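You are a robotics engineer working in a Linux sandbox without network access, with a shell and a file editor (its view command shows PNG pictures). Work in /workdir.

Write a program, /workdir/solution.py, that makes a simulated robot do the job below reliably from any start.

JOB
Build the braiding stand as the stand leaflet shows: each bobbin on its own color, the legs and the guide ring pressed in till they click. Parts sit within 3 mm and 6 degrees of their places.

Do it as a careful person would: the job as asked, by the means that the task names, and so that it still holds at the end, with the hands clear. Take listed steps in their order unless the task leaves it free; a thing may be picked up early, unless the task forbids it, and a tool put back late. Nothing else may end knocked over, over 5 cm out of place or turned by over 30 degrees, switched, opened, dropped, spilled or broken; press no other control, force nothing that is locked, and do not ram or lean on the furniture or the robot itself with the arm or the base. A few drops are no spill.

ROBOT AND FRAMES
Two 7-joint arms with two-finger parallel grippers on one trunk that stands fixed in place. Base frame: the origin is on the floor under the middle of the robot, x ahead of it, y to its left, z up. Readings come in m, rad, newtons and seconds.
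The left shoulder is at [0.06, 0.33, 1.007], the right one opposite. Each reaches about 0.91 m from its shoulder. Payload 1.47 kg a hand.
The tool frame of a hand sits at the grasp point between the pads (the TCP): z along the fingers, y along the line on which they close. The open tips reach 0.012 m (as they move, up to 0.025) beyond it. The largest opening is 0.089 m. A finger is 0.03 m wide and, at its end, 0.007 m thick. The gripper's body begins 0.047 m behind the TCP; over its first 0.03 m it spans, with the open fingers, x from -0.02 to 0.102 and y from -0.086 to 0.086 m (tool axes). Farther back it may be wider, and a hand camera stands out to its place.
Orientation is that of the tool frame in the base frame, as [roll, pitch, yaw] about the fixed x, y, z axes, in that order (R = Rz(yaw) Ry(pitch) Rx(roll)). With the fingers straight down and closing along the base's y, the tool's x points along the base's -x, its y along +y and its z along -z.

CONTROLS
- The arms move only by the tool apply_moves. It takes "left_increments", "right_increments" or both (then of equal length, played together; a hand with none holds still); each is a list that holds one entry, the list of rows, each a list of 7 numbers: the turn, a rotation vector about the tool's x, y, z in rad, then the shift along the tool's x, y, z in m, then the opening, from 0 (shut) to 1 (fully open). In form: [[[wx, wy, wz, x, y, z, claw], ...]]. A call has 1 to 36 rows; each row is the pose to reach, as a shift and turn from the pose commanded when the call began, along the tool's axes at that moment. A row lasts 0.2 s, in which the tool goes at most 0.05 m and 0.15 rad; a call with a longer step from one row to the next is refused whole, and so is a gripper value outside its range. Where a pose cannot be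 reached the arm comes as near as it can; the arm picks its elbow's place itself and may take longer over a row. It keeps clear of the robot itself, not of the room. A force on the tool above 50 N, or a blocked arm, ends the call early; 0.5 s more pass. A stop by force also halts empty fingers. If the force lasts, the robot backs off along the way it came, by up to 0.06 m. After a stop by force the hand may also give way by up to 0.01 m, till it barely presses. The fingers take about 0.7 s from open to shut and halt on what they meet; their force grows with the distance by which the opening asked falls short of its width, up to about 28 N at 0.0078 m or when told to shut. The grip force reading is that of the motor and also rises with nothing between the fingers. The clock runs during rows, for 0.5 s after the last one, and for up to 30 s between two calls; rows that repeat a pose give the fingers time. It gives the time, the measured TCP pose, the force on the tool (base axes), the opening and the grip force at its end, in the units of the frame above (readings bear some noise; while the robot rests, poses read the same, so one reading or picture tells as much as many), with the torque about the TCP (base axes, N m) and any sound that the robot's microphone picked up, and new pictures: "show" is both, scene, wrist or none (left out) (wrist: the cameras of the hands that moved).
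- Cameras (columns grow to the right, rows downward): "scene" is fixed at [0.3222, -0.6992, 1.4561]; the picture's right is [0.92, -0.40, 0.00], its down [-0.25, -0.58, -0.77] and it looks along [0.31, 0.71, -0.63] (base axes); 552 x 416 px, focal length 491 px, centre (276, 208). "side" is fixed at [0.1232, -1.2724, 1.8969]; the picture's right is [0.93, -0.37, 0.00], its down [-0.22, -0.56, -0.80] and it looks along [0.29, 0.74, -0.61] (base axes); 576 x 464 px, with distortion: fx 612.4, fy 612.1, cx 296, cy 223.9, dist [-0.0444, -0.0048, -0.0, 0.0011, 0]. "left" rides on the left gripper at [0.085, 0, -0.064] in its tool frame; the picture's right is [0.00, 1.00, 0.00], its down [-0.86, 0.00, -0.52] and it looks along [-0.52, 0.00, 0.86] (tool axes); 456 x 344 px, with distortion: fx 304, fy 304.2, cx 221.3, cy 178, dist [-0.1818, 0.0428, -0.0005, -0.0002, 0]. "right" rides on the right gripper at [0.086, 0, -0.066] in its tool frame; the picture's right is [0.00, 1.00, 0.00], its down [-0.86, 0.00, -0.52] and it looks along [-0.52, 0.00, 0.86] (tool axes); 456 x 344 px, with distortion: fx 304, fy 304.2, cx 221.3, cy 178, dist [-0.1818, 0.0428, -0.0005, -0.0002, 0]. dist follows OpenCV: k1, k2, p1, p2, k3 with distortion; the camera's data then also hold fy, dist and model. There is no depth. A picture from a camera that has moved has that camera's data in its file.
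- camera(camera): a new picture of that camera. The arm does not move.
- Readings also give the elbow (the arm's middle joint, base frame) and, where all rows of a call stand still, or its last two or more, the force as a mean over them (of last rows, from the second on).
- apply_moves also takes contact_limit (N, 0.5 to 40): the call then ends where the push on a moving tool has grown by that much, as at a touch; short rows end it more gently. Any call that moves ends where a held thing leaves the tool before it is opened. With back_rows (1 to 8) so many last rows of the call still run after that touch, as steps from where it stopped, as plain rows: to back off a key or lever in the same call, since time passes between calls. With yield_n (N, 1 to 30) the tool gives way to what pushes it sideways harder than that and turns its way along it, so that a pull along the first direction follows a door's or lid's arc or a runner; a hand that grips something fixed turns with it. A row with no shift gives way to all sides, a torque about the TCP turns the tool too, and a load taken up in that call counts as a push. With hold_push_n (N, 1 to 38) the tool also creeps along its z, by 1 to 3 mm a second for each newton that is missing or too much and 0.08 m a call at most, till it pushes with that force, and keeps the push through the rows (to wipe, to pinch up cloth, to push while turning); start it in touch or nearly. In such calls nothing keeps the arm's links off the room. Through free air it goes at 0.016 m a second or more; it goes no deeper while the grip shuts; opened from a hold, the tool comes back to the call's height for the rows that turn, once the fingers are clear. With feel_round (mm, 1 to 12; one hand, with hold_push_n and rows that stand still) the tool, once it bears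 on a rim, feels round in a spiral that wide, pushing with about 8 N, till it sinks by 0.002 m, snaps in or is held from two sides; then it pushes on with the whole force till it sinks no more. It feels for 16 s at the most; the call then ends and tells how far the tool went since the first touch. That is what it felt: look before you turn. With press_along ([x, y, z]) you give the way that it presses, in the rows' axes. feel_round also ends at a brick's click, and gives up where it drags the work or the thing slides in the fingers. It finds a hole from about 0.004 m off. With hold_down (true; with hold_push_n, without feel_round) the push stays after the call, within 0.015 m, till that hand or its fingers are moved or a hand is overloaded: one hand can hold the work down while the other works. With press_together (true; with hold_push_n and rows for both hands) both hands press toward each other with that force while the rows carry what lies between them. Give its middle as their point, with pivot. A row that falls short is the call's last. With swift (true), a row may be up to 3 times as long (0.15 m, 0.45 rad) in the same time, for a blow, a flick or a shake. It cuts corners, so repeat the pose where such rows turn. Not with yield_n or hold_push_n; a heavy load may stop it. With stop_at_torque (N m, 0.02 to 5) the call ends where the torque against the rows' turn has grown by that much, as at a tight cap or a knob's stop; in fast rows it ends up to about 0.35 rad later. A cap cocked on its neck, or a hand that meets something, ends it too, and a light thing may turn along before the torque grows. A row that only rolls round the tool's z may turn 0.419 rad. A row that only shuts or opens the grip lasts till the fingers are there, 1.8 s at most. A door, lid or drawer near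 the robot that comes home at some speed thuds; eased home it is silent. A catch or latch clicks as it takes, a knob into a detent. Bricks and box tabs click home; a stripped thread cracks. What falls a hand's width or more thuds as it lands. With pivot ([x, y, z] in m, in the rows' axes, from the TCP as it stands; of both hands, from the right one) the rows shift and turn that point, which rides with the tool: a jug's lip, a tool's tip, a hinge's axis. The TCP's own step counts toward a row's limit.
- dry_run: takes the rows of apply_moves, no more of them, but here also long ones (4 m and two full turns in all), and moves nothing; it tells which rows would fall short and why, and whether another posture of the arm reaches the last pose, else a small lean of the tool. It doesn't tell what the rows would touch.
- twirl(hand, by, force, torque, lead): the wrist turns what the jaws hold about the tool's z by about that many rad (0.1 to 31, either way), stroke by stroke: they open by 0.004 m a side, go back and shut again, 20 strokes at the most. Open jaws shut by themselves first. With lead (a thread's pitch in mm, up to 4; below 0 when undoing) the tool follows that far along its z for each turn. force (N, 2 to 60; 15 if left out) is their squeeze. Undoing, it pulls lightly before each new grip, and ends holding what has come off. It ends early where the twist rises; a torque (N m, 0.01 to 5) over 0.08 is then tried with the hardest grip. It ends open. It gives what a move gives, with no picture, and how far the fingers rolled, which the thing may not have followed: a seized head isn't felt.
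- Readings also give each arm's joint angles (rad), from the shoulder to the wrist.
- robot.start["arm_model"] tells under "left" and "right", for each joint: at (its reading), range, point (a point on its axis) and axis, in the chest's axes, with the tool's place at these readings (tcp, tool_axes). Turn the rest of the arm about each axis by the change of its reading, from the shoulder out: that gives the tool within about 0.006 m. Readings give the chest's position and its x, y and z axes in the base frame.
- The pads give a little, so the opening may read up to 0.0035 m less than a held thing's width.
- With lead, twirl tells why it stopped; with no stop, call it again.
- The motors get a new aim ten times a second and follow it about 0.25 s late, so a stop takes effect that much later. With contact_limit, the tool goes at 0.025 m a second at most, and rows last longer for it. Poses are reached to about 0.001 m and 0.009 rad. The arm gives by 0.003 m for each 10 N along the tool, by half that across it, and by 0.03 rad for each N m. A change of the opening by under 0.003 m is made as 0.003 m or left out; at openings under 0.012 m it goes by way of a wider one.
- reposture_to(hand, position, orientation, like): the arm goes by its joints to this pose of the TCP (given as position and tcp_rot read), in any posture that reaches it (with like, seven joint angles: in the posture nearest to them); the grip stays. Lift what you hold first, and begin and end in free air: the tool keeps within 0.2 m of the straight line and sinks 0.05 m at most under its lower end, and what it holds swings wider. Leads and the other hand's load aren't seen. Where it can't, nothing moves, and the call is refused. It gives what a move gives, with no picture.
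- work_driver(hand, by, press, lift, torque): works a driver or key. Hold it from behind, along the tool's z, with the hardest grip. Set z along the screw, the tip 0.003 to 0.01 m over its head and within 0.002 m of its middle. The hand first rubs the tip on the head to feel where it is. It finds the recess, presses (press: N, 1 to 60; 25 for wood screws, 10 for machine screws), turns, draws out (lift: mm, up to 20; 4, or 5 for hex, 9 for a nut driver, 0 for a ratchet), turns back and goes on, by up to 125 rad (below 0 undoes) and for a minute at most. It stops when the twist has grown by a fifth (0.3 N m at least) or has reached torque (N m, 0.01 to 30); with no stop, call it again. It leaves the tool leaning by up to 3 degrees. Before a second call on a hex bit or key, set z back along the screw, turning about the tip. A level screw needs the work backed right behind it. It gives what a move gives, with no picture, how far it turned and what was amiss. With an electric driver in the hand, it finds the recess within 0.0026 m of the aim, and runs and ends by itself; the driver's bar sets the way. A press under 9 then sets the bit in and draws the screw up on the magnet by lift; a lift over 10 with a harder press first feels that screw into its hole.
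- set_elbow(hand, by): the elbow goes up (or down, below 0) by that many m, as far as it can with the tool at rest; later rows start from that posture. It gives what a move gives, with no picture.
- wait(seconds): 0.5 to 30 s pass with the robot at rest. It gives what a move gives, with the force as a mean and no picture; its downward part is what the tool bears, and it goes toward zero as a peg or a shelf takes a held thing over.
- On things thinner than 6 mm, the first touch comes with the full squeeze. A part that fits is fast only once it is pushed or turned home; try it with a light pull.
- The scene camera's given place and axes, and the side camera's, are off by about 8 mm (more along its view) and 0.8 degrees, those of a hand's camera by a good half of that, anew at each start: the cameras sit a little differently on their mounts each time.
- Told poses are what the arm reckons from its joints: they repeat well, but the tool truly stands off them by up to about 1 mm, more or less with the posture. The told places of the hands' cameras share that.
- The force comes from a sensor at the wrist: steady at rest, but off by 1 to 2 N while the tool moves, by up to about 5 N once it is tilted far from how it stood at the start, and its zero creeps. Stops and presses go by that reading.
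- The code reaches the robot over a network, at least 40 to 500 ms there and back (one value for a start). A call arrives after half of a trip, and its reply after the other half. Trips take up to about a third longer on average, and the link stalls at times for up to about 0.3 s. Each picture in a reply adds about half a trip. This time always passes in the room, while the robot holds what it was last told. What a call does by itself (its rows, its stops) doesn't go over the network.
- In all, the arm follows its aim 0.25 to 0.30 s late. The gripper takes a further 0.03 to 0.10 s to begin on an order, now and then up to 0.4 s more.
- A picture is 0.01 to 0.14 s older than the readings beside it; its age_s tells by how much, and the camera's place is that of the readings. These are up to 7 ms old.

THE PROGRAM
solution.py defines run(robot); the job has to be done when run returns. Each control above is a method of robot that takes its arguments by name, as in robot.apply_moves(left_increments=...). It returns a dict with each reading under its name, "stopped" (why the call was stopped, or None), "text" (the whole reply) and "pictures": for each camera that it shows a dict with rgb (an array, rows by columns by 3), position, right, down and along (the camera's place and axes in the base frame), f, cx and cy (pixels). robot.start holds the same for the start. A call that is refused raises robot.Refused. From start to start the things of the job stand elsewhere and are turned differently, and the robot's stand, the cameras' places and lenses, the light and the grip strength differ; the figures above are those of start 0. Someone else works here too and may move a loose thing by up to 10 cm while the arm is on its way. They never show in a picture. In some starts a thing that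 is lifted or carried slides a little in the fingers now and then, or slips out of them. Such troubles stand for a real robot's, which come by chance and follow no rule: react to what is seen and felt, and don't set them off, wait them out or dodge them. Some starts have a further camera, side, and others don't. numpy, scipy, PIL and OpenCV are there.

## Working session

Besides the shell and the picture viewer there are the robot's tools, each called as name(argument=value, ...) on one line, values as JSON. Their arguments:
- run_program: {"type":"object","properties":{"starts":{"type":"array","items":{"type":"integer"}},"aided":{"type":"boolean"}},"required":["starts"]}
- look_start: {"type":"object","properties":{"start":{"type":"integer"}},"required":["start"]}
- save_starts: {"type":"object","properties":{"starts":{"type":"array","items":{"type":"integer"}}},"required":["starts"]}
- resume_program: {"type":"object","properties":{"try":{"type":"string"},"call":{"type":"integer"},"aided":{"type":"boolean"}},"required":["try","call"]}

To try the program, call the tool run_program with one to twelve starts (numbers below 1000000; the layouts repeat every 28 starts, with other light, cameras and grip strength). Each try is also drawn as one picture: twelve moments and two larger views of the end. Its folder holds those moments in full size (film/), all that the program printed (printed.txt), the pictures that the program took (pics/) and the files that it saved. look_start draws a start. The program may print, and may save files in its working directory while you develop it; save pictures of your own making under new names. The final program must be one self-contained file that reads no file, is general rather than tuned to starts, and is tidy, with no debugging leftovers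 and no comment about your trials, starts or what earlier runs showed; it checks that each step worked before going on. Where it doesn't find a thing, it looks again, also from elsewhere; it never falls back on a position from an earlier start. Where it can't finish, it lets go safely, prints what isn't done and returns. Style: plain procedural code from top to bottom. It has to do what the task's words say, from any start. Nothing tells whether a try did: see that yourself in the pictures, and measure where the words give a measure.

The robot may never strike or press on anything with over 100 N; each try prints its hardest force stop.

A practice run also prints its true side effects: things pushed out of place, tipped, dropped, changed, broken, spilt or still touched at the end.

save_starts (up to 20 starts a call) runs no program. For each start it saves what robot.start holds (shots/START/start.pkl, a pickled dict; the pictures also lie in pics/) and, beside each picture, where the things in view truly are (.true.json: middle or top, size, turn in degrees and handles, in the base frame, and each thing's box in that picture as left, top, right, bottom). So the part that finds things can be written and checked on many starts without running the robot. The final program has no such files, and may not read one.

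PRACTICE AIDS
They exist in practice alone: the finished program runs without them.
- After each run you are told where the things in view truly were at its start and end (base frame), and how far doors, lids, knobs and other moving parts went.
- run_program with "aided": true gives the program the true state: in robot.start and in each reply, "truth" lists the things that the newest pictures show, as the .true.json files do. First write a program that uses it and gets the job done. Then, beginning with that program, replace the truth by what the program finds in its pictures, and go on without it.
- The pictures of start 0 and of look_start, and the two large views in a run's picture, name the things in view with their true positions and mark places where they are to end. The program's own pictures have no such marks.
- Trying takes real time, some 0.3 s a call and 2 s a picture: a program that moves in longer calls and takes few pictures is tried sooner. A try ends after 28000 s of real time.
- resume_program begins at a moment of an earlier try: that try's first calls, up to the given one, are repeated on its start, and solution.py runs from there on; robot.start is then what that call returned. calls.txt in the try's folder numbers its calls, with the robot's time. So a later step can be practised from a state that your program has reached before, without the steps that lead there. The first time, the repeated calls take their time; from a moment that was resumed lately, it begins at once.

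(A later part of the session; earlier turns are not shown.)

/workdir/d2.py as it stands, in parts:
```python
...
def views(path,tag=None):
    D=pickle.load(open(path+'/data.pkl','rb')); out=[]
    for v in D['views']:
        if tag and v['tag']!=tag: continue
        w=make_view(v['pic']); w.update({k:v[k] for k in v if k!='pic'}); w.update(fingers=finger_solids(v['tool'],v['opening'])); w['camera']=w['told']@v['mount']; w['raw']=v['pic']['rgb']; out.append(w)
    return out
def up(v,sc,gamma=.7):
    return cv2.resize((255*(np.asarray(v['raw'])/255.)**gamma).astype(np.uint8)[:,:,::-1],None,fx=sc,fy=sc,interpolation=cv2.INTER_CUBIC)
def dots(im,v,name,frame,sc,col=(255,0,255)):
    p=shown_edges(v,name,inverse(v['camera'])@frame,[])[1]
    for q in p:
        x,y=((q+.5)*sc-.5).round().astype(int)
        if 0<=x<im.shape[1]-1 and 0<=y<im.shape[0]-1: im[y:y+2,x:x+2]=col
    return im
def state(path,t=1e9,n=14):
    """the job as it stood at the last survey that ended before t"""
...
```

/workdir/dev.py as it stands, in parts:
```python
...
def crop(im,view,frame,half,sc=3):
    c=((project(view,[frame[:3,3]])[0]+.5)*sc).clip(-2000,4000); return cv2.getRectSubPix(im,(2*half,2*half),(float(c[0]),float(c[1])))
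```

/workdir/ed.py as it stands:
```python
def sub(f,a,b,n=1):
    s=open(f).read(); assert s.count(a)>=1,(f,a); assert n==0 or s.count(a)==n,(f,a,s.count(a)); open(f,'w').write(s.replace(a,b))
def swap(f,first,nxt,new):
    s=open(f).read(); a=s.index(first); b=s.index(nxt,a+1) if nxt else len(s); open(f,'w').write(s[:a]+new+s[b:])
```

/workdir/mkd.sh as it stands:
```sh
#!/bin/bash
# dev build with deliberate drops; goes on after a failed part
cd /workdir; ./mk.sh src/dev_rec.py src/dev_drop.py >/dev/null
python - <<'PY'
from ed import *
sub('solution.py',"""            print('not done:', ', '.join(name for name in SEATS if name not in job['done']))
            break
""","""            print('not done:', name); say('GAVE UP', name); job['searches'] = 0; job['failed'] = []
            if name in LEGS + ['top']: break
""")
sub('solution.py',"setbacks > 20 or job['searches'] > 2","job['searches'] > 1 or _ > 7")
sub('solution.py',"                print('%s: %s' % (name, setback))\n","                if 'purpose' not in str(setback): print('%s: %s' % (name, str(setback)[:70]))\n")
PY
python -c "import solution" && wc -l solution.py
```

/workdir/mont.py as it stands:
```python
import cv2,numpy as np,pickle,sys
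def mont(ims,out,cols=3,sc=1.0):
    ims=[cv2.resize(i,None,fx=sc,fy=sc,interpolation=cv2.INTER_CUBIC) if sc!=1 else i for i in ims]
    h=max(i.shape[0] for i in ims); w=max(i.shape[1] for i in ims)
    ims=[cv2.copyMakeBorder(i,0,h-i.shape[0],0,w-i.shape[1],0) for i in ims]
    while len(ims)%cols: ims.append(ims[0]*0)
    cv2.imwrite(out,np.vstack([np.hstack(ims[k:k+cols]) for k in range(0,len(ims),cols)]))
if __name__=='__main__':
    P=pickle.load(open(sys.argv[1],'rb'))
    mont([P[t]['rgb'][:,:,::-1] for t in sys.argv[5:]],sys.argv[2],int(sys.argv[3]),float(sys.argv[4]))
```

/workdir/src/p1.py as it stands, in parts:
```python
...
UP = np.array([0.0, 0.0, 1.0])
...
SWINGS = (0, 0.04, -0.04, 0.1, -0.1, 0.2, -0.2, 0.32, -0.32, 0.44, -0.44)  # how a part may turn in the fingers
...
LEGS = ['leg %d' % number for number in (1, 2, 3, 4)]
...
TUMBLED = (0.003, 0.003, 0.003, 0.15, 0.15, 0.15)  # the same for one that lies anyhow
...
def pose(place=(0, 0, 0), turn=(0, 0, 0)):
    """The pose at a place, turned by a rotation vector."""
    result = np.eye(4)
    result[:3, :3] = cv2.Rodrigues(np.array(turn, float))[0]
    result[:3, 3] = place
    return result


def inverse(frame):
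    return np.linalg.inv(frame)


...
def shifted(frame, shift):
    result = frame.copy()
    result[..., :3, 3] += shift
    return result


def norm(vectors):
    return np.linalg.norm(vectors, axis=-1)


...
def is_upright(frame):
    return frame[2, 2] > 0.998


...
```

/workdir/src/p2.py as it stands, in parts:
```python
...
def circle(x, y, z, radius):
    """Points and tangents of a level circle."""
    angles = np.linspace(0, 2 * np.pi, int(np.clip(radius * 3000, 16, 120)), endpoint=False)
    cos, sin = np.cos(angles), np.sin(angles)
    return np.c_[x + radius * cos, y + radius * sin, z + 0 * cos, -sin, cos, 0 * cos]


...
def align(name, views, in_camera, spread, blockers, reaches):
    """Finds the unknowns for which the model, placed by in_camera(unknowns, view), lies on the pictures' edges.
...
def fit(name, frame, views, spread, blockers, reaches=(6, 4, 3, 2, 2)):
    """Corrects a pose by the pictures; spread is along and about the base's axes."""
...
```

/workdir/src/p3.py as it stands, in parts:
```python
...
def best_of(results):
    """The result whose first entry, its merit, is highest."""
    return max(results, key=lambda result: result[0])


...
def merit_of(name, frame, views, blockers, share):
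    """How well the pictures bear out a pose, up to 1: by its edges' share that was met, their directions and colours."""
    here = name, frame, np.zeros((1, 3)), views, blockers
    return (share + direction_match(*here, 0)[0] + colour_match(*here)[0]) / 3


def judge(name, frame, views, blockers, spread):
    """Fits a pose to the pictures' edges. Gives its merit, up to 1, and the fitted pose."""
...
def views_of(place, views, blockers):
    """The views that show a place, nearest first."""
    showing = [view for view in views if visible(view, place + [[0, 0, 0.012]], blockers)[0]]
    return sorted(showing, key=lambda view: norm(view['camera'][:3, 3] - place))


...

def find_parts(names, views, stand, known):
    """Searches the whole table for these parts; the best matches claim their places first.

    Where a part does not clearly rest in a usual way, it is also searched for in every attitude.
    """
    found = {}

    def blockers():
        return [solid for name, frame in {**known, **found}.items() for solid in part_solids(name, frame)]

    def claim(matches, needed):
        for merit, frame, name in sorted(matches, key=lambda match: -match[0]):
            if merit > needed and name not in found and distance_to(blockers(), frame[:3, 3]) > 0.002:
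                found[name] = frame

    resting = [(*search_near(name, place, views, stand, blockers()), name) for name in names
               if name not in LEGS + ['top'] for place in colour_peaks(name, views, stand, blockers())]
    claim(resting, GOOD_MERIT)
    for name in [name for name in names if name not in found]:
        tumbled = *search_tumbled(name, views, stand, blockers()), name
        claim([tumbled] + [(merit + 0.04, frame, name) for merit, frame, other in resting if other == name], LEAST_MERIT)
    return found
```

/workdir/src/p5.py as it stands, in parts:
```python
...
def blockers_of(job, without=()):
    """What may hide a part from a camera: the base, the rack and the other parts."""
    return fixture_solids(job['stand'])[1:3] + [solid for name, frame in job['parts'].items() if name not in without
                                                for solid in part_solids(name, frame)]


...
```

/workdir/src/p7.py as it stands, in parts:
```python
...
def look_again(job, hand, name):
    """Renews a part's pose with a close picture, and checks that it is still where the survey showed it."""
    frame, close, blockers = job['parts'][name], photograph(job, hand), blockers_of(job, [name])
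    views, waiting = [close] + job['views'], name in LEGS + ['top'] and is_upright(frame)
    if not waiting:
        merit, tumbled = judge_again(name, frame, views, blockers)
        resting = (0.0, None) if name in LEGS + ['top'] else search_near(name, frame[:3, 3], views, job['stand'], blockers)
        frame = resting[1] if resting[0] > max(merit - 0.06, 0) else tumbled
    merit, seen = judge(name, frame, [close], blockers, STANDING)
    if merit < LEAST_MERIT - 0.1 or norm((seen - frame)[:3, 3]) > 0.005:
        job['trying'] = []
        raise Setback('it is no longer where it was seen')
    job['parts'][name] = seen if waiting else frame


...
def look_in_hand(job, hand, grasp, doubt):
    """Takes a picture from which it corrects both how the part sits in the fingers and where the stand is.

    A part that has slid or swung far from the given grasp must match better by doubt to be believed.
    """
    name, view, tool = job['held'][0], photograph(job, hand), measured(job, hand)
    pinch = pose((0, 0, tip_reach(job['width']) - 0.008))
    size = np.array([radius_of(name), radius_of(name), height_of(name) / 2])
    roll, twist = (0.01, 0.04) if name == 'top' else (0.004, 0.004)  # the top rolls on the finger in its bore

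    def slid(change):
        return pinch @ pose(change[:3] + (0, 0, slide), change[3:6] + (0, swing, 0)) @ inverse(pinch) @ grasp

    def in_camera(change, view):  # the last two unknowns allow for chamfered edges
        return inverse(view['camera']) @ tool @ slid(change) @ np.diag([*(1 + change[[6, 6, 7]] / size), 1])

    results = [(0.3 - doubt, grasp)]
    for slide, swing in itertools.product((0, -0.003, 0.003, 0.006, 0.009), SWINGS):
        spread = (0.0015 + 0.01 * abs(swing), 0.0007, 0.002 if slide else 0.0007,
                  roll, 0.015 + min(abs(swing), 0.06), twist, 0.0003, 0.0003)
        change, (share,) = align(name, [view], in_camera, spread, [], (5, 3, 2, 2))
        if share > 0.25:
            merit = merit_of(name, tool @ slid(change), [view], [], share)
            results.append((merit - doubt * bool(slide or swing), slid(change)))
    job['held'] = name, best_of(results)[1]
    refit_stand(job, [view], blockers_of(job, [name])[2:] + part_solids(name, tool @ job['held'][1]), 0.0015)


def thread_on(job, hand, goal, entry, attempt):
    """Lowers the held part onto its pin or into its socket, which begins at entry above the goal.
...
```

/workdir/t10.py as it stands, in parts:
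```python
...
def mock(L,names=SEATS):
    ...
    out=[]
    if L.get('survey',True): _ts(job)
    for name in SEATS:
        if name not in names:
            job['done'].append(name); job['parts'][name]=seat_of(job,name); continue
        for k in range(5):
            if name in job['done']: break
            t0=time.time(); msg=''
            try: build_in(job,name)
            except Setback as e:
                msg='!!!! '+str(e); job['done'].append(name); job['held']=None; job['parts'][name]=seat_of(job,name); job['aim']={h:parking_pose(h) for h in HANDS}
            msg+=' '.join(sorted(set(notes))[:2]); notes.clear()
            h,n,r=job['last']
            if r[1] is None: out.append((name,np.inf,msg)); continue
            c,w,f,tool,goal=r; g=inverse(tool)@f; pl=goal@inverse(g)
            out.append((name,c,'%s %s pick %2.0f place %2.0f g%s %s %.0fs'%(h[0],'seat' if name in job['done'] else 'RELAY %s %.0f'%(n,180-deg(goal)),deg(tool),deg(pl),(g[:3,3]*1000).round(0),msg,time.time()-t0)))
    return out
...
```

```bash
cd /workdir; python t20.py runs/023_* | cut -c1-400; cat t15.py | head -20; python t15.py runs/023_*; ls runs/023_start280 runs/023_start280/film; cat > ends.py <<'EOF'
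# the last close pictures of the finished stands
import sys,glob,cv2,numpy as np,pickle
from d2 import *
ims=[]
for p in sys.argv[1:]:
    V=[v for v in views(p) if v['tag']=='build_in' and len(v['done'])==9][-1:] or views(p)[-1:]
    v=V[0]; im=crop(up(v,1),v,v['stand'],150,1).copy(); cv2.putText(im,p[-3:],(5,20),0,.6,(255,0,255),2); ims.append(im)
ims+=[0*ims[0]]*(-len(ims)%4)
cv2.imwrite('v/a.png',np.vstack([np.hstack(ims[k:k+4]) for k in range(0,len(ims),4)]))
EOF
python ends.py runs/023_*
```

```text
== 023_start280

== 023_start282
leg 3: R (0.62 20>20) miss 
== 023_start283
top: R-relay (4.47 0>0 ['w54 to 0']) [0.568,-0.081,0.756]/0 L (1.72 4>4) 
== 023_start284

== 023_start286

== 023_start288
ring: R (2.28 4>10) miss
== 023_start290

== 023_start294

== 023_start295

== 023_start296
red bobbin: L-relay (6.04 24>56 ['w30 to 14']) [0.463,-0.009,0.765]/0 R (0.47 10>10) 
== 023_start302
yellow bobbin: L-relay (5.06 21>52 ['w30 to 29']) [0.452,0.003,0.764]/0 L (0.34 0>0) !SLIP@413 [0.46,0.037,0.761]/91 R (2.13 41>50) 
blue bobbin: L (2.32 29>60) !SLIP@559 [0.606,0.562,0.753]/89 L (2.35 40>50) !SLIP@672 [0.614,0.437,0.753]/90 L (2.22 37>50) 
leg 2: L (0.38 0>0) miss 
== 023_start307
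leg 4: L (0.36 0>0) miss miss 
# pokes per part
from dev import *
import re,collections
res=collections.defaultdict(list)
for path in sys.argv[1:]:
    name=None; pk=None
    for l in open(path+'/log.txt'):
        m=re.search(r'CHOOSE (.*?) (left|right) ',l)
        if m: name=m.group(1).split()[-1] if 'bobbin' in l else re.sub(r' \d','',m.group(1))
        if 'in hand' in l: pk=[]
        if pk is not None and 'feel_to' in l: pk.append('%.0f'%(float(re.search(r'lag \[\s*(\S+)\s+(\S+)\s+(\S+?)\s*\]',l).group(3))-4))
        if pk is not None and 'bear_down' in l and not pk[-1].endswith('b'): pk[-1]+='b'
        if 'lowered' in l: res[name].append(','.join(pk)+('' if 'True' in l else 'X')); pk=None
for n,r in res.items(): print(n,len(r),' | '.join(r))
large weight 12 2 | 33 | 1 | 32 | 2 | 19b | 1 | 33 | 2 | 32b | 32b | 32b
small weight 12 18b | 2 | 2 | 2 | 19 | 18b | 3 | 19 | 2 | 18b | 3 | 1
bobbin 48 21b | 1 | 4 | 2 | 21b | 3 | 2 | 21b | 2 | 21b | 23 | 2 | 11b | 21b | 22 | 22 | 22 | 23 | 22 | 22 | 2 | 13b | 0 | 2 | 2 | 1 | 2 | 3 | 3 | 4 | 7b | 3 | 2 | 2 | 2 | 2 | 21b | 2 | 6b | 1 | 3 | 21b | 14b | 4 | 21b | 2 | 23 | 22
leg 52 16,5b | 5b | 5b | 16,4b | 4b | 3b | 16,15,17,15,17,17X | 4b | 4b | 5b | 16,4b | 19,19,7b | 16,4b | 16,4b | 4b | 4b | 4b | 15,16,15,16,16,3b | 4b | 16,5b | 4b | 4b | 4b | 16,4b | 4b | 5b | 5b | 16,4b | 16,5b | 5b | 4b | 5b | 5b | 4b | 5b | 6b | 5b | 4b | 6b | 16,4b | 5b | 5b | 20,19,20,20,20,19X | 3b | 17,4b | 4b | 18,17,18,5b | 4b | 4b | 17,17,17,17,17,17X | 20,20,20,20,20,20X | 4b
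top 12 1 | 3 | 3 | 3 | 1 | 2 | 2 | 3 | 3 | 2 | 3 | 9b
ring 13 11b | 11b | 11b | 12b | 12b | 15,13,13,13,13X | 15 | 12b | 12b | 11b | 11b | 12b | 3
runs/023_start280:
calls.txt
data.pkl
film
film.png
log.txt
pics
printed.txt
solution.py

runs/023_start280/film:
00_0s.png
01_24s.png
02_49s.png
03_103s.png
04_132s.png
05_166s.png
06_218s.png
07_273s.png
08_345s.png
09_425s.png
10_527s.png
11_647s.png
```

View /workdir/v/a.png

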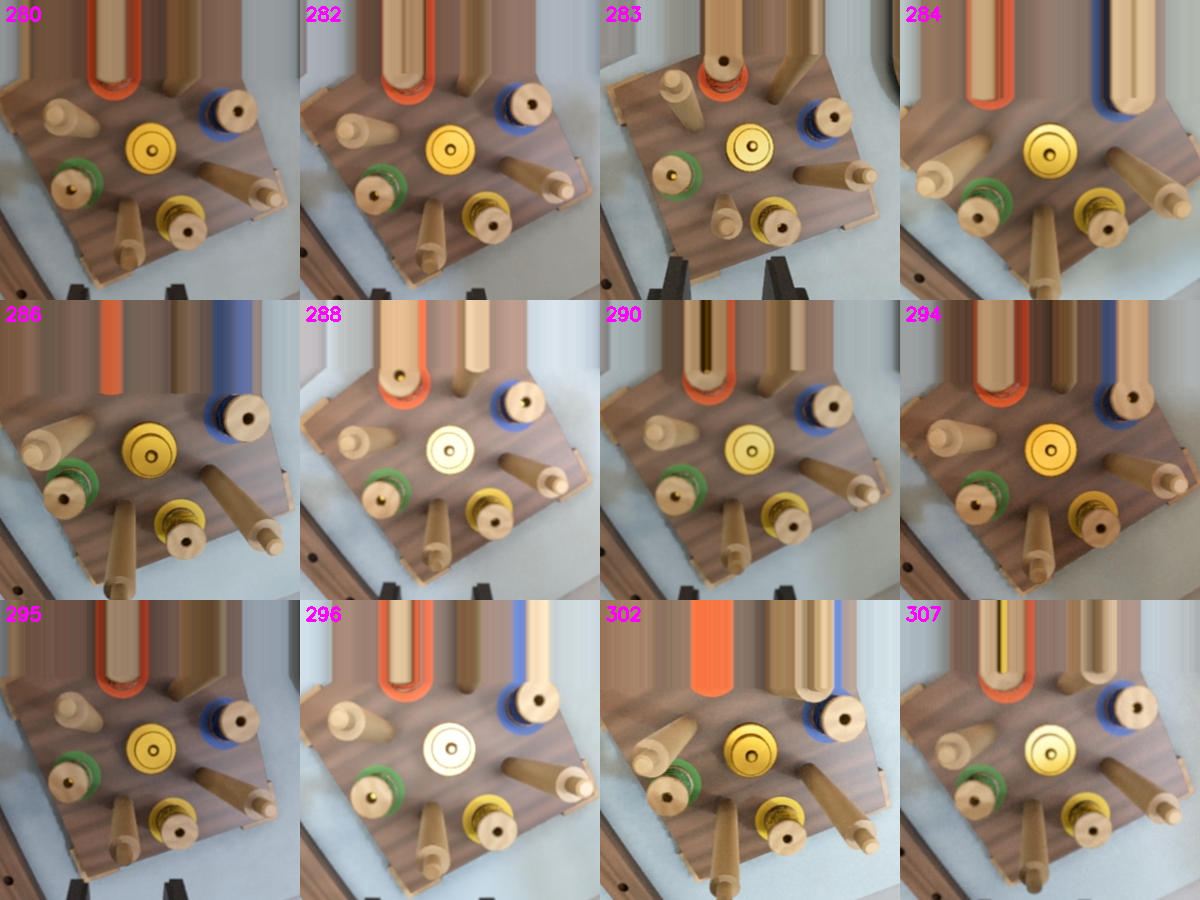

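```bash
cd /workdir && show(){ awk -v a="CHOOSE $2" '$0~a{f=1;c++} f&&/CHOOSE/&&$0!~a{exit} f' runs/023_start$1/log.txt | grep -E "in hand|lowered|set_fingers|SETB|align" | cut -c1-210; }; echo 282; show 282 "leg 3"; echo 302; show 302 "leg 2"; echo 307; show 307 "leg 4"; echo 288; show 288 ring
```

```text
282
 431.4     set_fingers r [0.6765 0.081  0.8789] lag [ 0.3 -0.1  0.4] F [-0.7 -0.5  1.2] op 0.0155    
 436.7   align fit base [-0.2  0.5 -0.2  0.   0.  -1.8] [0.91]
 436.7   in hand 0.71 [-0.4  0.7  0.1  6.8 -8.8] alt 0.70 [ -0.2   0.7   0.    6.8 -11.5]  truth stand leg err [ 0.7  1.  -1.3] tilt 0
 453.4   lowered False [ 2.  -0.8 13.7]
 454.2   align fit base [ 0.1 -0.1  0.1  0.   0.   0.2] [0.91]
 454.2   in hand 0.64 [-0.1  1.3  0.2  1.5  0.8] alt 0.68 [ -0.8   1.3   0.1   1.8 -24.4] TAKEN truth stand leg err [ 0.9 -0.1 -2.9] tilt 1
 465.5   lowered True [-0.   0.2  0.6]
 475.5     set_fingers r [ 0.6549 -0.1211  0.9137] lag [-0.   0.1 -0.3] F [-0.6 -0.1  0.7] op 0.0079    
302
 868.9     set_fingers l [0.5711 0.2335 0.8833] lag [-0.3  0.4 -0.1] F [-0.2 -0.3  0.3] op 0.016    
 873.5   align fit base [-0.4  0.2 -0.3  0.   0.  -0.8] [0.92]
 873.5   in hand 0.64 [0.7 0.5 0.2 1.  1.2] alt 0.71 [-1.3  0.5  3.7  1.9  5.2]  truth stand leg err [ 1.9 -1.9  3.9] tilt 0
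 889.4   lowered False [ 1.5 -0.9 16.3]
 890.3   align fit base [ 0.1 -0.2  0.1  0.   0.   0.1] [0.93]
 890.3   in hand 0.63 [ -0.6   0.7   0.   -1.  -10.6] alt 0.72 [ -1.7   0.8   3.5   1.6 -14.7] TAKEN truth stand leg err [-0.5 -0.6 -1.1] tilt 1
 899.7   lowered True [-0.2  0.2 -1.2]
307
 563.0     set_fingers l [0.6916 0.1837 0.882 ] lag [ 0.2 -0.8 -0. ] F [-0.7 -0.4 -0. ] op 0.016    
 568.1   align fit base [-0.1 -0.   0.1  0.   0.   1.5] [0.9]
 568.1   in hand 0.61 [-0.4 -0.3 -0.1  2.1  2.9] alt 0.62 [-0.4 -0.2 -3.2  3.6 -4. ]  truth stand leg err [1.5 0.1 0.8] tilt 0
 586.2   lowered False [ 2.  -0.2 13.8]
 587.2   align fit base [ 0.1  0.  -0.1  0.   0.   0.4] [0.9]
 587.2   in hand 0.56 [-0.1 -0.9  0.  -1.1 -1.1] alt 0.60 [-1.  -0.9 -3.4 -1.2 -6.7] TAKEN truth stand leg err [ 2.2 -0.1  4. ] tilt 3
 605.0   lowered False [ 1.9  0.7 16.9]
 606.0   align fit base [ 0.1 -0.1 -0.   0.   0.  -0.1] [0.9]
 606.0   in hand 0.57 [ 1.2 -1.   0.5  2.3  5.3] alt 0.63 [ -1.1  -1.1   0.3  -3.2 -99.2] TAKEN truth stand leg err [ 0.5  0.1 -0.2] tilt 6
 616.8   lowered True [-0.   0.5 -0.7]
288
 670.5     set_fingers r [ 0.4771 -0.3582  0.7823] lag [0.7 0.  0.1] F [0.4 0.2 0.2] op 0.0541    
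 678.0   align fit base [ 0.3 -1.4 -0.   0.   0.   0.2] [0.11]
 678.0   in hand 0.00 [0. 0. 0. 0. 0.] alt 0.35 [ -1.3   1.2   0.5  -1.6 175.7] TAKEN truth guide ring err [-1.6 -5.   1.6] tilt 11
 752.5   lowered False [-0.6 -7.6  3.7]
 754.4   align fit base [ 0.  -0.4  0.1  0.   0.  -1.5] [0.81]
 754.4   in hand 0.00 [0. 0. 0. 0. 0.] alt 0.39 [-1.7 -0.6 -2.7  0.1 63.1] TAKEN truth guide ring err [ 0.6 -4.  -0.1] tilt 7
 777.6   lowered True [ 2.2 -6.3  6.2]
```

```bash
cd /workdir && grep -h -A1 -E "in hand" runs/023_*/log.txt | grep "guide ring" | cut -c1-170; awk '/CHOOSE ring/{f=1} f' runs/023_start288/log.txt | cut -c1-190 | head -34; cat > t12.py <<'EOF'
from dev import *
from d2 import *
V=[v for v in views('runs/023_start288') if v['time']>660 and v['tag']!='survey'][:4]
cv2.imwrite('v/a.png',np.hstack([dots(up(v,1),v,'ring',v['tool']@v['held'][1] if v['held'] else v['parts']['ring'],1) for v in V[:3]]))
EOF
python t12.py
```

```text
 603.8   in hand 0.57 [ 0.1  0.6 -0.2  0.9  5.1] alt 0.57 [ 0.1  0.6 -0.2  0.9  6.9]  truth guide ring err [ 0.1 -1.9 -1.4] tilt 0
 610.3   in hand 0.58 [ 0.9  0.7  0.1 -5.3  4.2] alt 0.58 [ 0.3  0.7  0.9 -5.1 -2.2]  truth guide ring err [ 0.6 -0.3 -2.5] tilt 1
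 838.9   in hand 0.67 [-0.5 -0.1 -0.4 -0.7  2.8] alt 0.67 [-0.7 -0.1 -0.2 -0.6  0.6]  truth guide ring err [-0.9 -0.1 -2.5] tilt 1
 586.7   in hand 0.61 [ -0.1   0.1   0.1  -1.7 -10.4] alt 0.62 [ -0.6   0.1   0.7  -1.6 -11.2]  truth guide ring err [ 0.8  0.  -0.2] tilt 1
 614.0   in hand 0.60 [ 0.3 -0.5 -0.2 -3.   1.3] alt 0.60 [ 0.1 -0.5 -0.  -2.8  1.4]  truth guide ring err [-0.3  0.1 -1.8] tilt 0
 678.0   in hand 0.00 [0. 0. 0. 0. 0.] alt 0.35 [ -1.3   1.2   0.5  -1.6 175.7] TAKEN truth guide ring err [-1.6 -5.   1.6] tilt 11
 754.4   in hand 0.00 [0. 0. 0. 0. 0.] alt 0.39 [-1.7 -0.6 -2.7  0.1 63.1] TAKEN truth guide ring err [ 0.6 -4.  -0.1] tilt 7
 587.6   in hand 0.65 [-0.   0.3 -0.  -0.8 -0.1] alt 0.65 [-0.   0.3 -0.  -0.8  0.8]  truth guide ring err [ 0.1 -0.7 -1.7] tilt 0
 619.6   in hand 0.58 [ 0.2  0.  -0.2  0.8 -2.8] alt 0.58 [ 0.2  0.  -0.2  0.7 -3.6]  truth guide ring err [-0.6 -1.3 -1.1] tilt 0
 601.1   in hand 0.61 [-0.  -0.7 -0.1 -0.3 -0.5] alt 0.61 [-0.  -0.7 -0.1 -0.3 -1.5]  truth guide ring err [-0.6  1.5 -1.4] tilt 0
 784.9   in hand 0.59 [ 0.4 -0.2 -0.1 -3.2 -4.7] alt 0.60 [ 0.1 -0.2  0.2 -3.2 -5.2]  truth guide ring err [ 0.2  0.7 -1.2] tilt 1
1049.7   in hand 0.58 [-0.4  0.5 -0.2  2.7 -3. ] alt 0.58 [-0.5  0.5 -0.1  2.7 -4.3]  truth guide ring err [-0.5 -0.7  0.3] tilt 0
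 692.6   in hand 0.61 [ 0.7  0.1 -0.  -2.2  0.9] alt 0.61 [ 0.3  0.1  0.3 -2.3 -1.3]  truth guide ring err [ 0.5 -0.2 -0.9] tilt 1
 650.8 CHOOSE ring right seat 1.0s
 650.8   plan right 2.26 pick tilt 4 [ 0.1  0.5 -0.1] place tilt 10 [0.2 1.2 1.8] grasp [ 8.1  0.  23.9]  0.8s
 657.9   search 0.59 (array([ 0.1,  0.6, -0.2]), 12.1)
 657.9   judge look_again ring 0.57 [0.6 0.1 0.8]
 657.9   look [ 0.485  -0.3572  0.7587] 12.1 truth guide ring err [ 5.  -1.2  1.7] tilt 22 3.9s
 657.9   plan right 2.28 pick tilt 4 [ 0.1  0.5 -0.1] place tilt 10 [0.2 1.2 1.8] grasp [ 8.1  0.  23.9]  0.7s
 668.6     feel_to r [ 0.477  -0.3582  0.782 ] lag [ 0.8  0.  -0.3] F [ 0.2 -0.1  0.1] op 0.068    
 670.5     set_fingers r [ 0.4771 -0.3582  0.7823] lag [0.7 0.  0.1] F [0.4 0.2 0.2] op 0.0541    
 678.0   align fit base [ 0.3 -1.4 -0.   0.   0.   0.2] [0.11]
 678.0   in hand 0.00 [0. 0. 0. 0. 0.] alt 0.35 [ -1.3   1.2   0.5  -1.6 175.7] TAKEN truth guide ring err [-1.6 -5.   1.6] tilt 11
 683.8     feel_to r [ 0.6905 -0.0852  0.9346] lag [-0.3  0.2 19.3] F [0.7 0.4 0.8] op 0.0541  touch  
 690.1     feel_round r [ 0.6912 -0.0768  0.9329] lag [ 0.7  8.4 -1.7] F [-0.6 -1.1  7.6] op 0.0535   [-0.0001, 0.0082, -0.0017] 
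 691.2     feel_round r [ 0.6913 -0.079   0.9328] lag [ 0.7 -1.5 -4.7] F [-0.2  0.9  2.9] op 0.0535    
 708.4     feel_round r [ 0.6907 -0.0806  0.9322] lag [-0.6 -1.6 -0.6] F [-0.  -0.2  7.8] op 0.0535   [-0.0006, -0.0016, -0.0004] 
 709.5     feel_round r [ 0.6892 -0.0811  0.9322] lag [-1.3 -0.4 -4.8] F [0.8 0.2 2.8] op 0.0535    
 712.1     feel_to r [ 0.6903 -0.0845  0.9326] lag [ 0.   0.5 17.3] F [ 0.1 -0.3  0.6] op 0.0535  touch  
 714.6     feel_to r [ 0.6911 -0.0865  0.9325] lag [ 0.2 -0.1 17.2] F [ 0.4 -0.1  0.4] op 0.0535  touch  
 717.3     feel_to r [ 0.6918 -0.0843  0.9325] lag [ 0.3  0.2 17.2] F [0.3 0.2 0.5] op 0.0535  touch  
 720.0     feel_to r [ 0.6887 -0.0862  0.9322] lag [-0.7 -0.5 16.9] F [-0.2  0.   0.5] op 0.0535  touch  
 732.6     feel_round r [ 0.689  -0.0891  0.9253] lag [ 0.3 -2.9 -6.9] F [-0.5 -0.7  7.5] op 0.0531  stopped in row 2 (right hand): it sank and bears again, or is held from two sides; the co
 733.7     feel_round r [ 0.6887 -0.0892  0.9301] lag [0.2 0.3 0.2] F [0.1 0.1 0. ] op 0.0531    
 751.4     feel_round r [ 0.6899 -0.0926  0.9256] lag [ 1.2 -3.4 -4.5] F [1.4 0.2 7.5] op 0.0531   [0.0009, -0.0032, 0.0002] 
 752.5     feel_round r [ 0.6902 -0.0932  0.9259] lag [-0.3 -0.7 -4.3] F [-0.1  7.1  2.3] op 0.0531    
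 752.5   lowered False [-0.6 -7.6  3.7]
 753.5     move r [ 0.6916 -0.0919  0.9453] lag [ 0.8 -6.5 -3. ] F [ 0.7 -0.1 -0.7] op 0.0531    [0.25, 0.677, 0.012, 1.196, 0.337, 1.196, 1.721]
 754.4   align fit base [ 0.  -0.4  0.1  0.   0.  -1.5] [0.81]
 754.4   in hand 0.00 [0. 0. 0. 0. 0.] alt 0.39 [-1.7 -0.6 -2.7  0.1 63.1] TAKEN truth guide ring err [ 0.6 -4.  -0.1] tilt 7
 759.2     feel_to r [ 0.6882 -0.0821  0.9319] lag [-0.9  1.8 19.1] F [0.1 0.  0.7] op 0.0531  touch  
 776.5     feel_round r [ 0.6905 -0.0882  0.927 ] lag [ 2.3 -6.1 -4.9] F [ 0.6 -1.2  7.8] op 0.0525   [0.0023, -0.0063, -0.0047] 
 777.6     feel_round r [ 0.6914 -0.0903  0.926 ] lag [ 0.6 -1.7 -5.9] F [-2.6  0.6 -0.5] op 0.0525    
 777.6   lowered True [ 2.2 -6.3  6.2]
 779.9   judge in_seat ring 0.64 [1.  0.3 0.1]
 787.7     feel_to r [ 0.6996 -0.0819  0.9389] lag [ 0.7 -0.2  0.2] F [0.4 0.1 0.2] op 0.0376    
 789.0     feel_to r [ 0.6998 -0.0817  0.9362] lag [0.2 0.2 9.3] F [ 0.3 -0.1  0.7] op 0.0376  touch  
```

View /workdir/v/a.png

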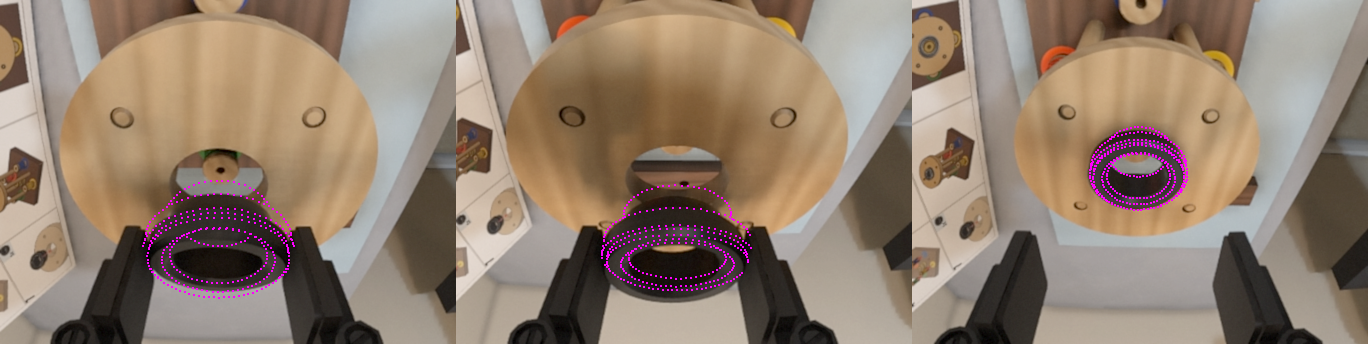

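```bash
cd /workdir && cat > t24.py <<'EOF'
# replays look_again on recorded close pictures
from dev import *
from d2 import *
import dev
deg=lambda f: round(float(np.degrees(np.arccos(np.clip(abs(f[2,2]),-1,1)))))
def cases(path):
    A=views(path)
    for k,v in enumerate(A):
        if v['tag']!='look_again' or not v['truth']: continue
        c=v['camera'][:3,3]+.15*v['camera'][:3,2]; P={n:f for n,f in v['parts'].items() if n not in v['done']}
        n=min(P,key=lambda n:norm(P[n][:3,3]-(v['tool']@pose((0,0,.075)))[:3,3]))
        if n in LEGS+['top'] and is_upright(P[n]): continue
        T=min(v['truth'],key=lambda t:norm(P[n][:3,3]-t['centre']))
        if min(T['tilt'],180-T['tilt'])<3 and deg(P[n])<3: continue
        job=state(path,v['time']); ch=v['stand']@inverse(job['stand'])
        for w in job['views']: w['camera']=ch@w['camera']
        job.update(stand=v['stand'],parts=dict(v['parts']),done=v['done']); v['board']=job['board'][v['hand']]
        yield job,v,n,T
if __name__=='__main__':
  for path in sys.argv[1:]:
    for job,v,n,T in cases(path):
        dev.photograph=lambda *a:v; t0=time.time()
        try: dev.look_again(job,v['hand'],n); f=job['parts'][n]; e=(f[:3,3]-T['centre'])*1000
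        except Setback: print(path[5:],n,'moved'); continue
        t=min(T['tilt'],180-T['tilt']); print(path[5:],n,e.round(1),deg(f),t,'%.0fs'%(time.time()-t0),'<<<' if norm(e[:2])>2.5 or abs(deg(f)-t)>4 else '',flush=True)
EOF
(python t24.py runs/023_start28* runs/021* > o1.txt & python t24.py runs/023_start29* runs/023_start3* runs/020* > o2.txt; wait); cat o1.txt o2.txt | wc -l; grep -h -E '<<<|moved' o1.txt o2.txt; grep -h ring o1.txt o2.txt
```

```text
42
023_start288 ring [ 5.  -1.2  1.7] 12 22 4s <<<
021_start247 small weight [ 0.3  0.9 -0.9] 19 26 2s <<<
023_start294 large weight [ 0.2  0.  -1.4] 12 17 2s <<<
023_start302 blue bobbin [-0.  -2.7  0. ] 87 90 2s <<<
023_start283 ring [-0.   1.2 -1.3] 12 12 5s 
023_start284 ring [ 0.3 -0.6 -0.1] 15 16 5s 
023_start288 ring [ 5.  -1.2  1.7] 12 22 4s <<<
021_start241 ring [-0.7 -0.4 -2.7] 19 19 5s 
021_start250 ring [ 0.4 -0.2  0.5] 15 15 4s 
020_start227 ring [ 1.1  0.1 -0.6] 12 12 5s 
```

```bash
cd /workdir && cat > t12.py <<'EOF'
from t24 import *
for path,name in (('runs/023_start288','ring'),('runs/021_start247','small weight'),('runs/023_start294','large weight')):
  for job,v,n,T in cases(path):
    if n!=name: continue
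    dev.photograph=lambda *a:v; dev.look_again(job,v['hand'],n); f=job['parts'][n]; bl=blockers_of(job,[n]); W=views_of(f[:3,3],[v]+job['views'],bl)
    R=[]
    for h in np.arange(6)*np.pi/3:
        d=np.array([np.cos(h),np.sin(h),0])
        for s in (0,.004,-.004):
            g=pose(f[:3,3]+s*d,.15*np.cross(UP,d))@shifted(f,-f[:3,3]); R.append((*judge(n,g,W,bl,TUMBLED),s))
    R.sort(key=lambda r:-r[0]); print(n,T['tilt'],len(W),'now %.3f'%judge(n,f,W,bl,TUMBLED)[0],[('%.3f'%m,deg(g),((g[:3,3]-T['centre'])*1000).round().tolist(),s) for m,g,s in R[:4]])
EOF
python t12.py
```

```text
ring 22 3 now 0.612 [('0.670', 22, [0.0, 0.0, -2.0], 0.004), ('0.632', 20, [3.0, -1.0, 2.0], 0), ('0.624', 19, [3.0, 0.0, 1.0], 0.004), ('0.613', 11, [4.0, -1.0, 0.0], 0)]
small weight 26 5 now 0.764 [('0.769', 20, [0.0, 1.0, -1.0], -0.004), ('0.766', 20, [0.0, 1.0, -1.0], 0), ('0.765', 20, [0.0, 1.0, -1.0], 0.004), ('0.765', 21, [0.0, 1.0, -1.0], 0)]
large weight 17 2 now 0.769 [('0.771', 13, [1.0, -0.0, -2.0], 0.004), ('0.771', 13, [1.0, -0.0, -2.0], -0.004), ('0.770', 13, [1.0, -0.0, -2.0], -0.004), ('0.770', 13, [1.0, -0.0, -2.0], 0)]
```

```bash
cd /workdir && cat > e1.py <<'EOF'
from ed import *
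sub('src/p3.py','def find_parts(','''def polish(name, frame, views, blockers):
    """Refits a leaning part from poses all round the given one, since its parallel edges may mislead a single fit."""
    place = frame[:3, 3]
    starts = [pose(place + shift * way, 0.15 * np.cross(UP, way)) @ shifted(frame, -place)
              for way in circle(0, 0, 0, 1)[::15, :3] for shift in (0, 0.004, -0.004)]
    views = views_of(place, views, blockers) or views
    return best_of(judge(name, start, views, blockers, TUMBLED) for start in [frame] + starts)[1]


def find_parts(''')
sub('src/p7.py',"""        frame = resting[1] if resting[0] > max(merit - 0.06, 0) else tumbled
""","""        frame = resting[1] if resting[0] > max(merit - 0.06, 0) else tumbled
        if 0.1 < abs(frame[2, 2]) < 0.99 and name != 'top':
            frame = polish(name, frame, views, blockers)
""")
swap('src/p7.py',"    def slid(change):","    job['held'] = name, best_of(results)[1]","""    def slid(change):
        return pinch @ pose(change[:3] + (aside, 0, slide), change[3:6] + (0, swing, 0)) @ inverse(pinch) @ grasp

    def in_camera(change, view):  # the last two unknowns allow for chamfered edges
        return inverse(view['camera']) @ tool @ slid(change) @ np.diag([*(1 + change[[6, 6, 7]] / size), 1])

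    results, highest = [(0.3 - doubt, grasp)], 0.0
    for aside in (0, -0.004, 0.004):
        for slide, swing in itertools.product((0, -0.003, 0.003, 0.006, 0.009), SWINGS):
            spread = (0.0015 + 0.01 * abs(swing), 0.0007, 0.002 if slide else 0.0007,
                      roll, 0.015 + min(abs(swing), 0.06), twist, 0.0003, 0.0003)
            change, (share,) = align(name, [view], in_camera, spread, [], (5, 3, 2, 2))
            if share > 0.25:
                merit = merit_of(name, tool @ slid(change), [view], [], share)
                results.append((merit - doubt * bool(aside or slide or swing), slid(change)))
                highest = max(highest, merit)
        if not aside and highest > 0.5:
            break
""")
EOF
python e1.py; (python t24.py runs/023_start28* runs/021* > o1.txt & python t24.py runs/023_start29* runs/023_start3* runs/020* > o2.txt; wait); grep -h -E '<<<|moved' o1.txt o2.txt; grep -h ring o1.txt o2.txt; cat t18.py
```

```text
023_start286 small weight [ 0.  -0.4 -0.7] 40 35 3s <<<
023_start302 blue bobbin [-0.  -2.7  0. ] 87 90 2s <<<
023_start283 ring [-0.1  1.1 -1.4] 12 12 9s 
023_start284 ring [ 0.3 -0.6 -0.1] 15 16 9s 
023_start288 ring [ 0.1  0.  -1.6] 22 22 7s 
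021_start241 ring [-0.7 -0.4 -2.8] 19 19 9s 
021_start250 ring [ 0.3 -0.3  0.3] 15 15 7s 
020_start227 ring [ 1.1  0.1 -0.6] 12 12 9s 
# in-hand scoring test
from dev import *
from d2 import *
import collections
def hyps(name,view,grasp,rs,r0):
    tool=view['tool']; pinch=pose((0,0,tip_reach(PARTS[name]['width'])-0.008)); size=np.array([radius_of(name),radius_of(name),height_of(name)/2])
    slid=lambda c: pinch@pose(c[:3],c[3:6])@inverse(pinch)@grasp
    ic=lambda c,view: inverse(view['camera'])@tool@slid(c)@np.diag([*(1+(c[[6,6,7]]+(r0,r0,0))/size),1])
    out=[]
    for slide,swing in itertools.product(0.003*np.array([0,-1,1,2,3]),0.04*np.array([0,1,2.5,5,8,-1,-2.5,-5,-8])):
        spread=(0.0015+0.01*abs(swing),0.0007,0.0007+min(abs(slide),.002),.004,0.015+min(abs(swing),.06),.004,rs,0.0003)
        base=np.array([0,0,slide,0,swing,0,0,0])
        c,(sh,)=align(name,[view],lambda c,v:ic(c+base,v),spread,[],(5,3,2,2)); c=c+base
        f=tool@slid(c); here=name,f,np.zeros((1,3)),[view],[]
        out.append((sh,direction_match(*here,0)[0],colour_match(*here)[0],c,f))
    return out
R=[]
for p in sorted(glob.glob('runs/02[01]*'))[int(sys.argv[1])::2]:
    prev=None
    for v in views(p,'look_in_hand'):
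        n=v['held'][0]
        if n in LEGS+["top"] or not v['truth']: continue
        first=prev is None or prev[0]!=n
        if first: prev=(n,v['held'][1])
        T=min(v['truth'],key=lambda t:norm((v['tool']@prev[1])[:3,3]-t['centre']))
        R.append((p,n,first,T,[hyps(n,v,prev[1],*s) for s in ((.0003,0),)]))
pickle.dump(R,open('ih%s.pkl'%sys.argv[1],'wb'))
```

```bash
cd /workdir && cp -r src src_023 && ./mkd.sh
```

```text
1713 solution.py
```

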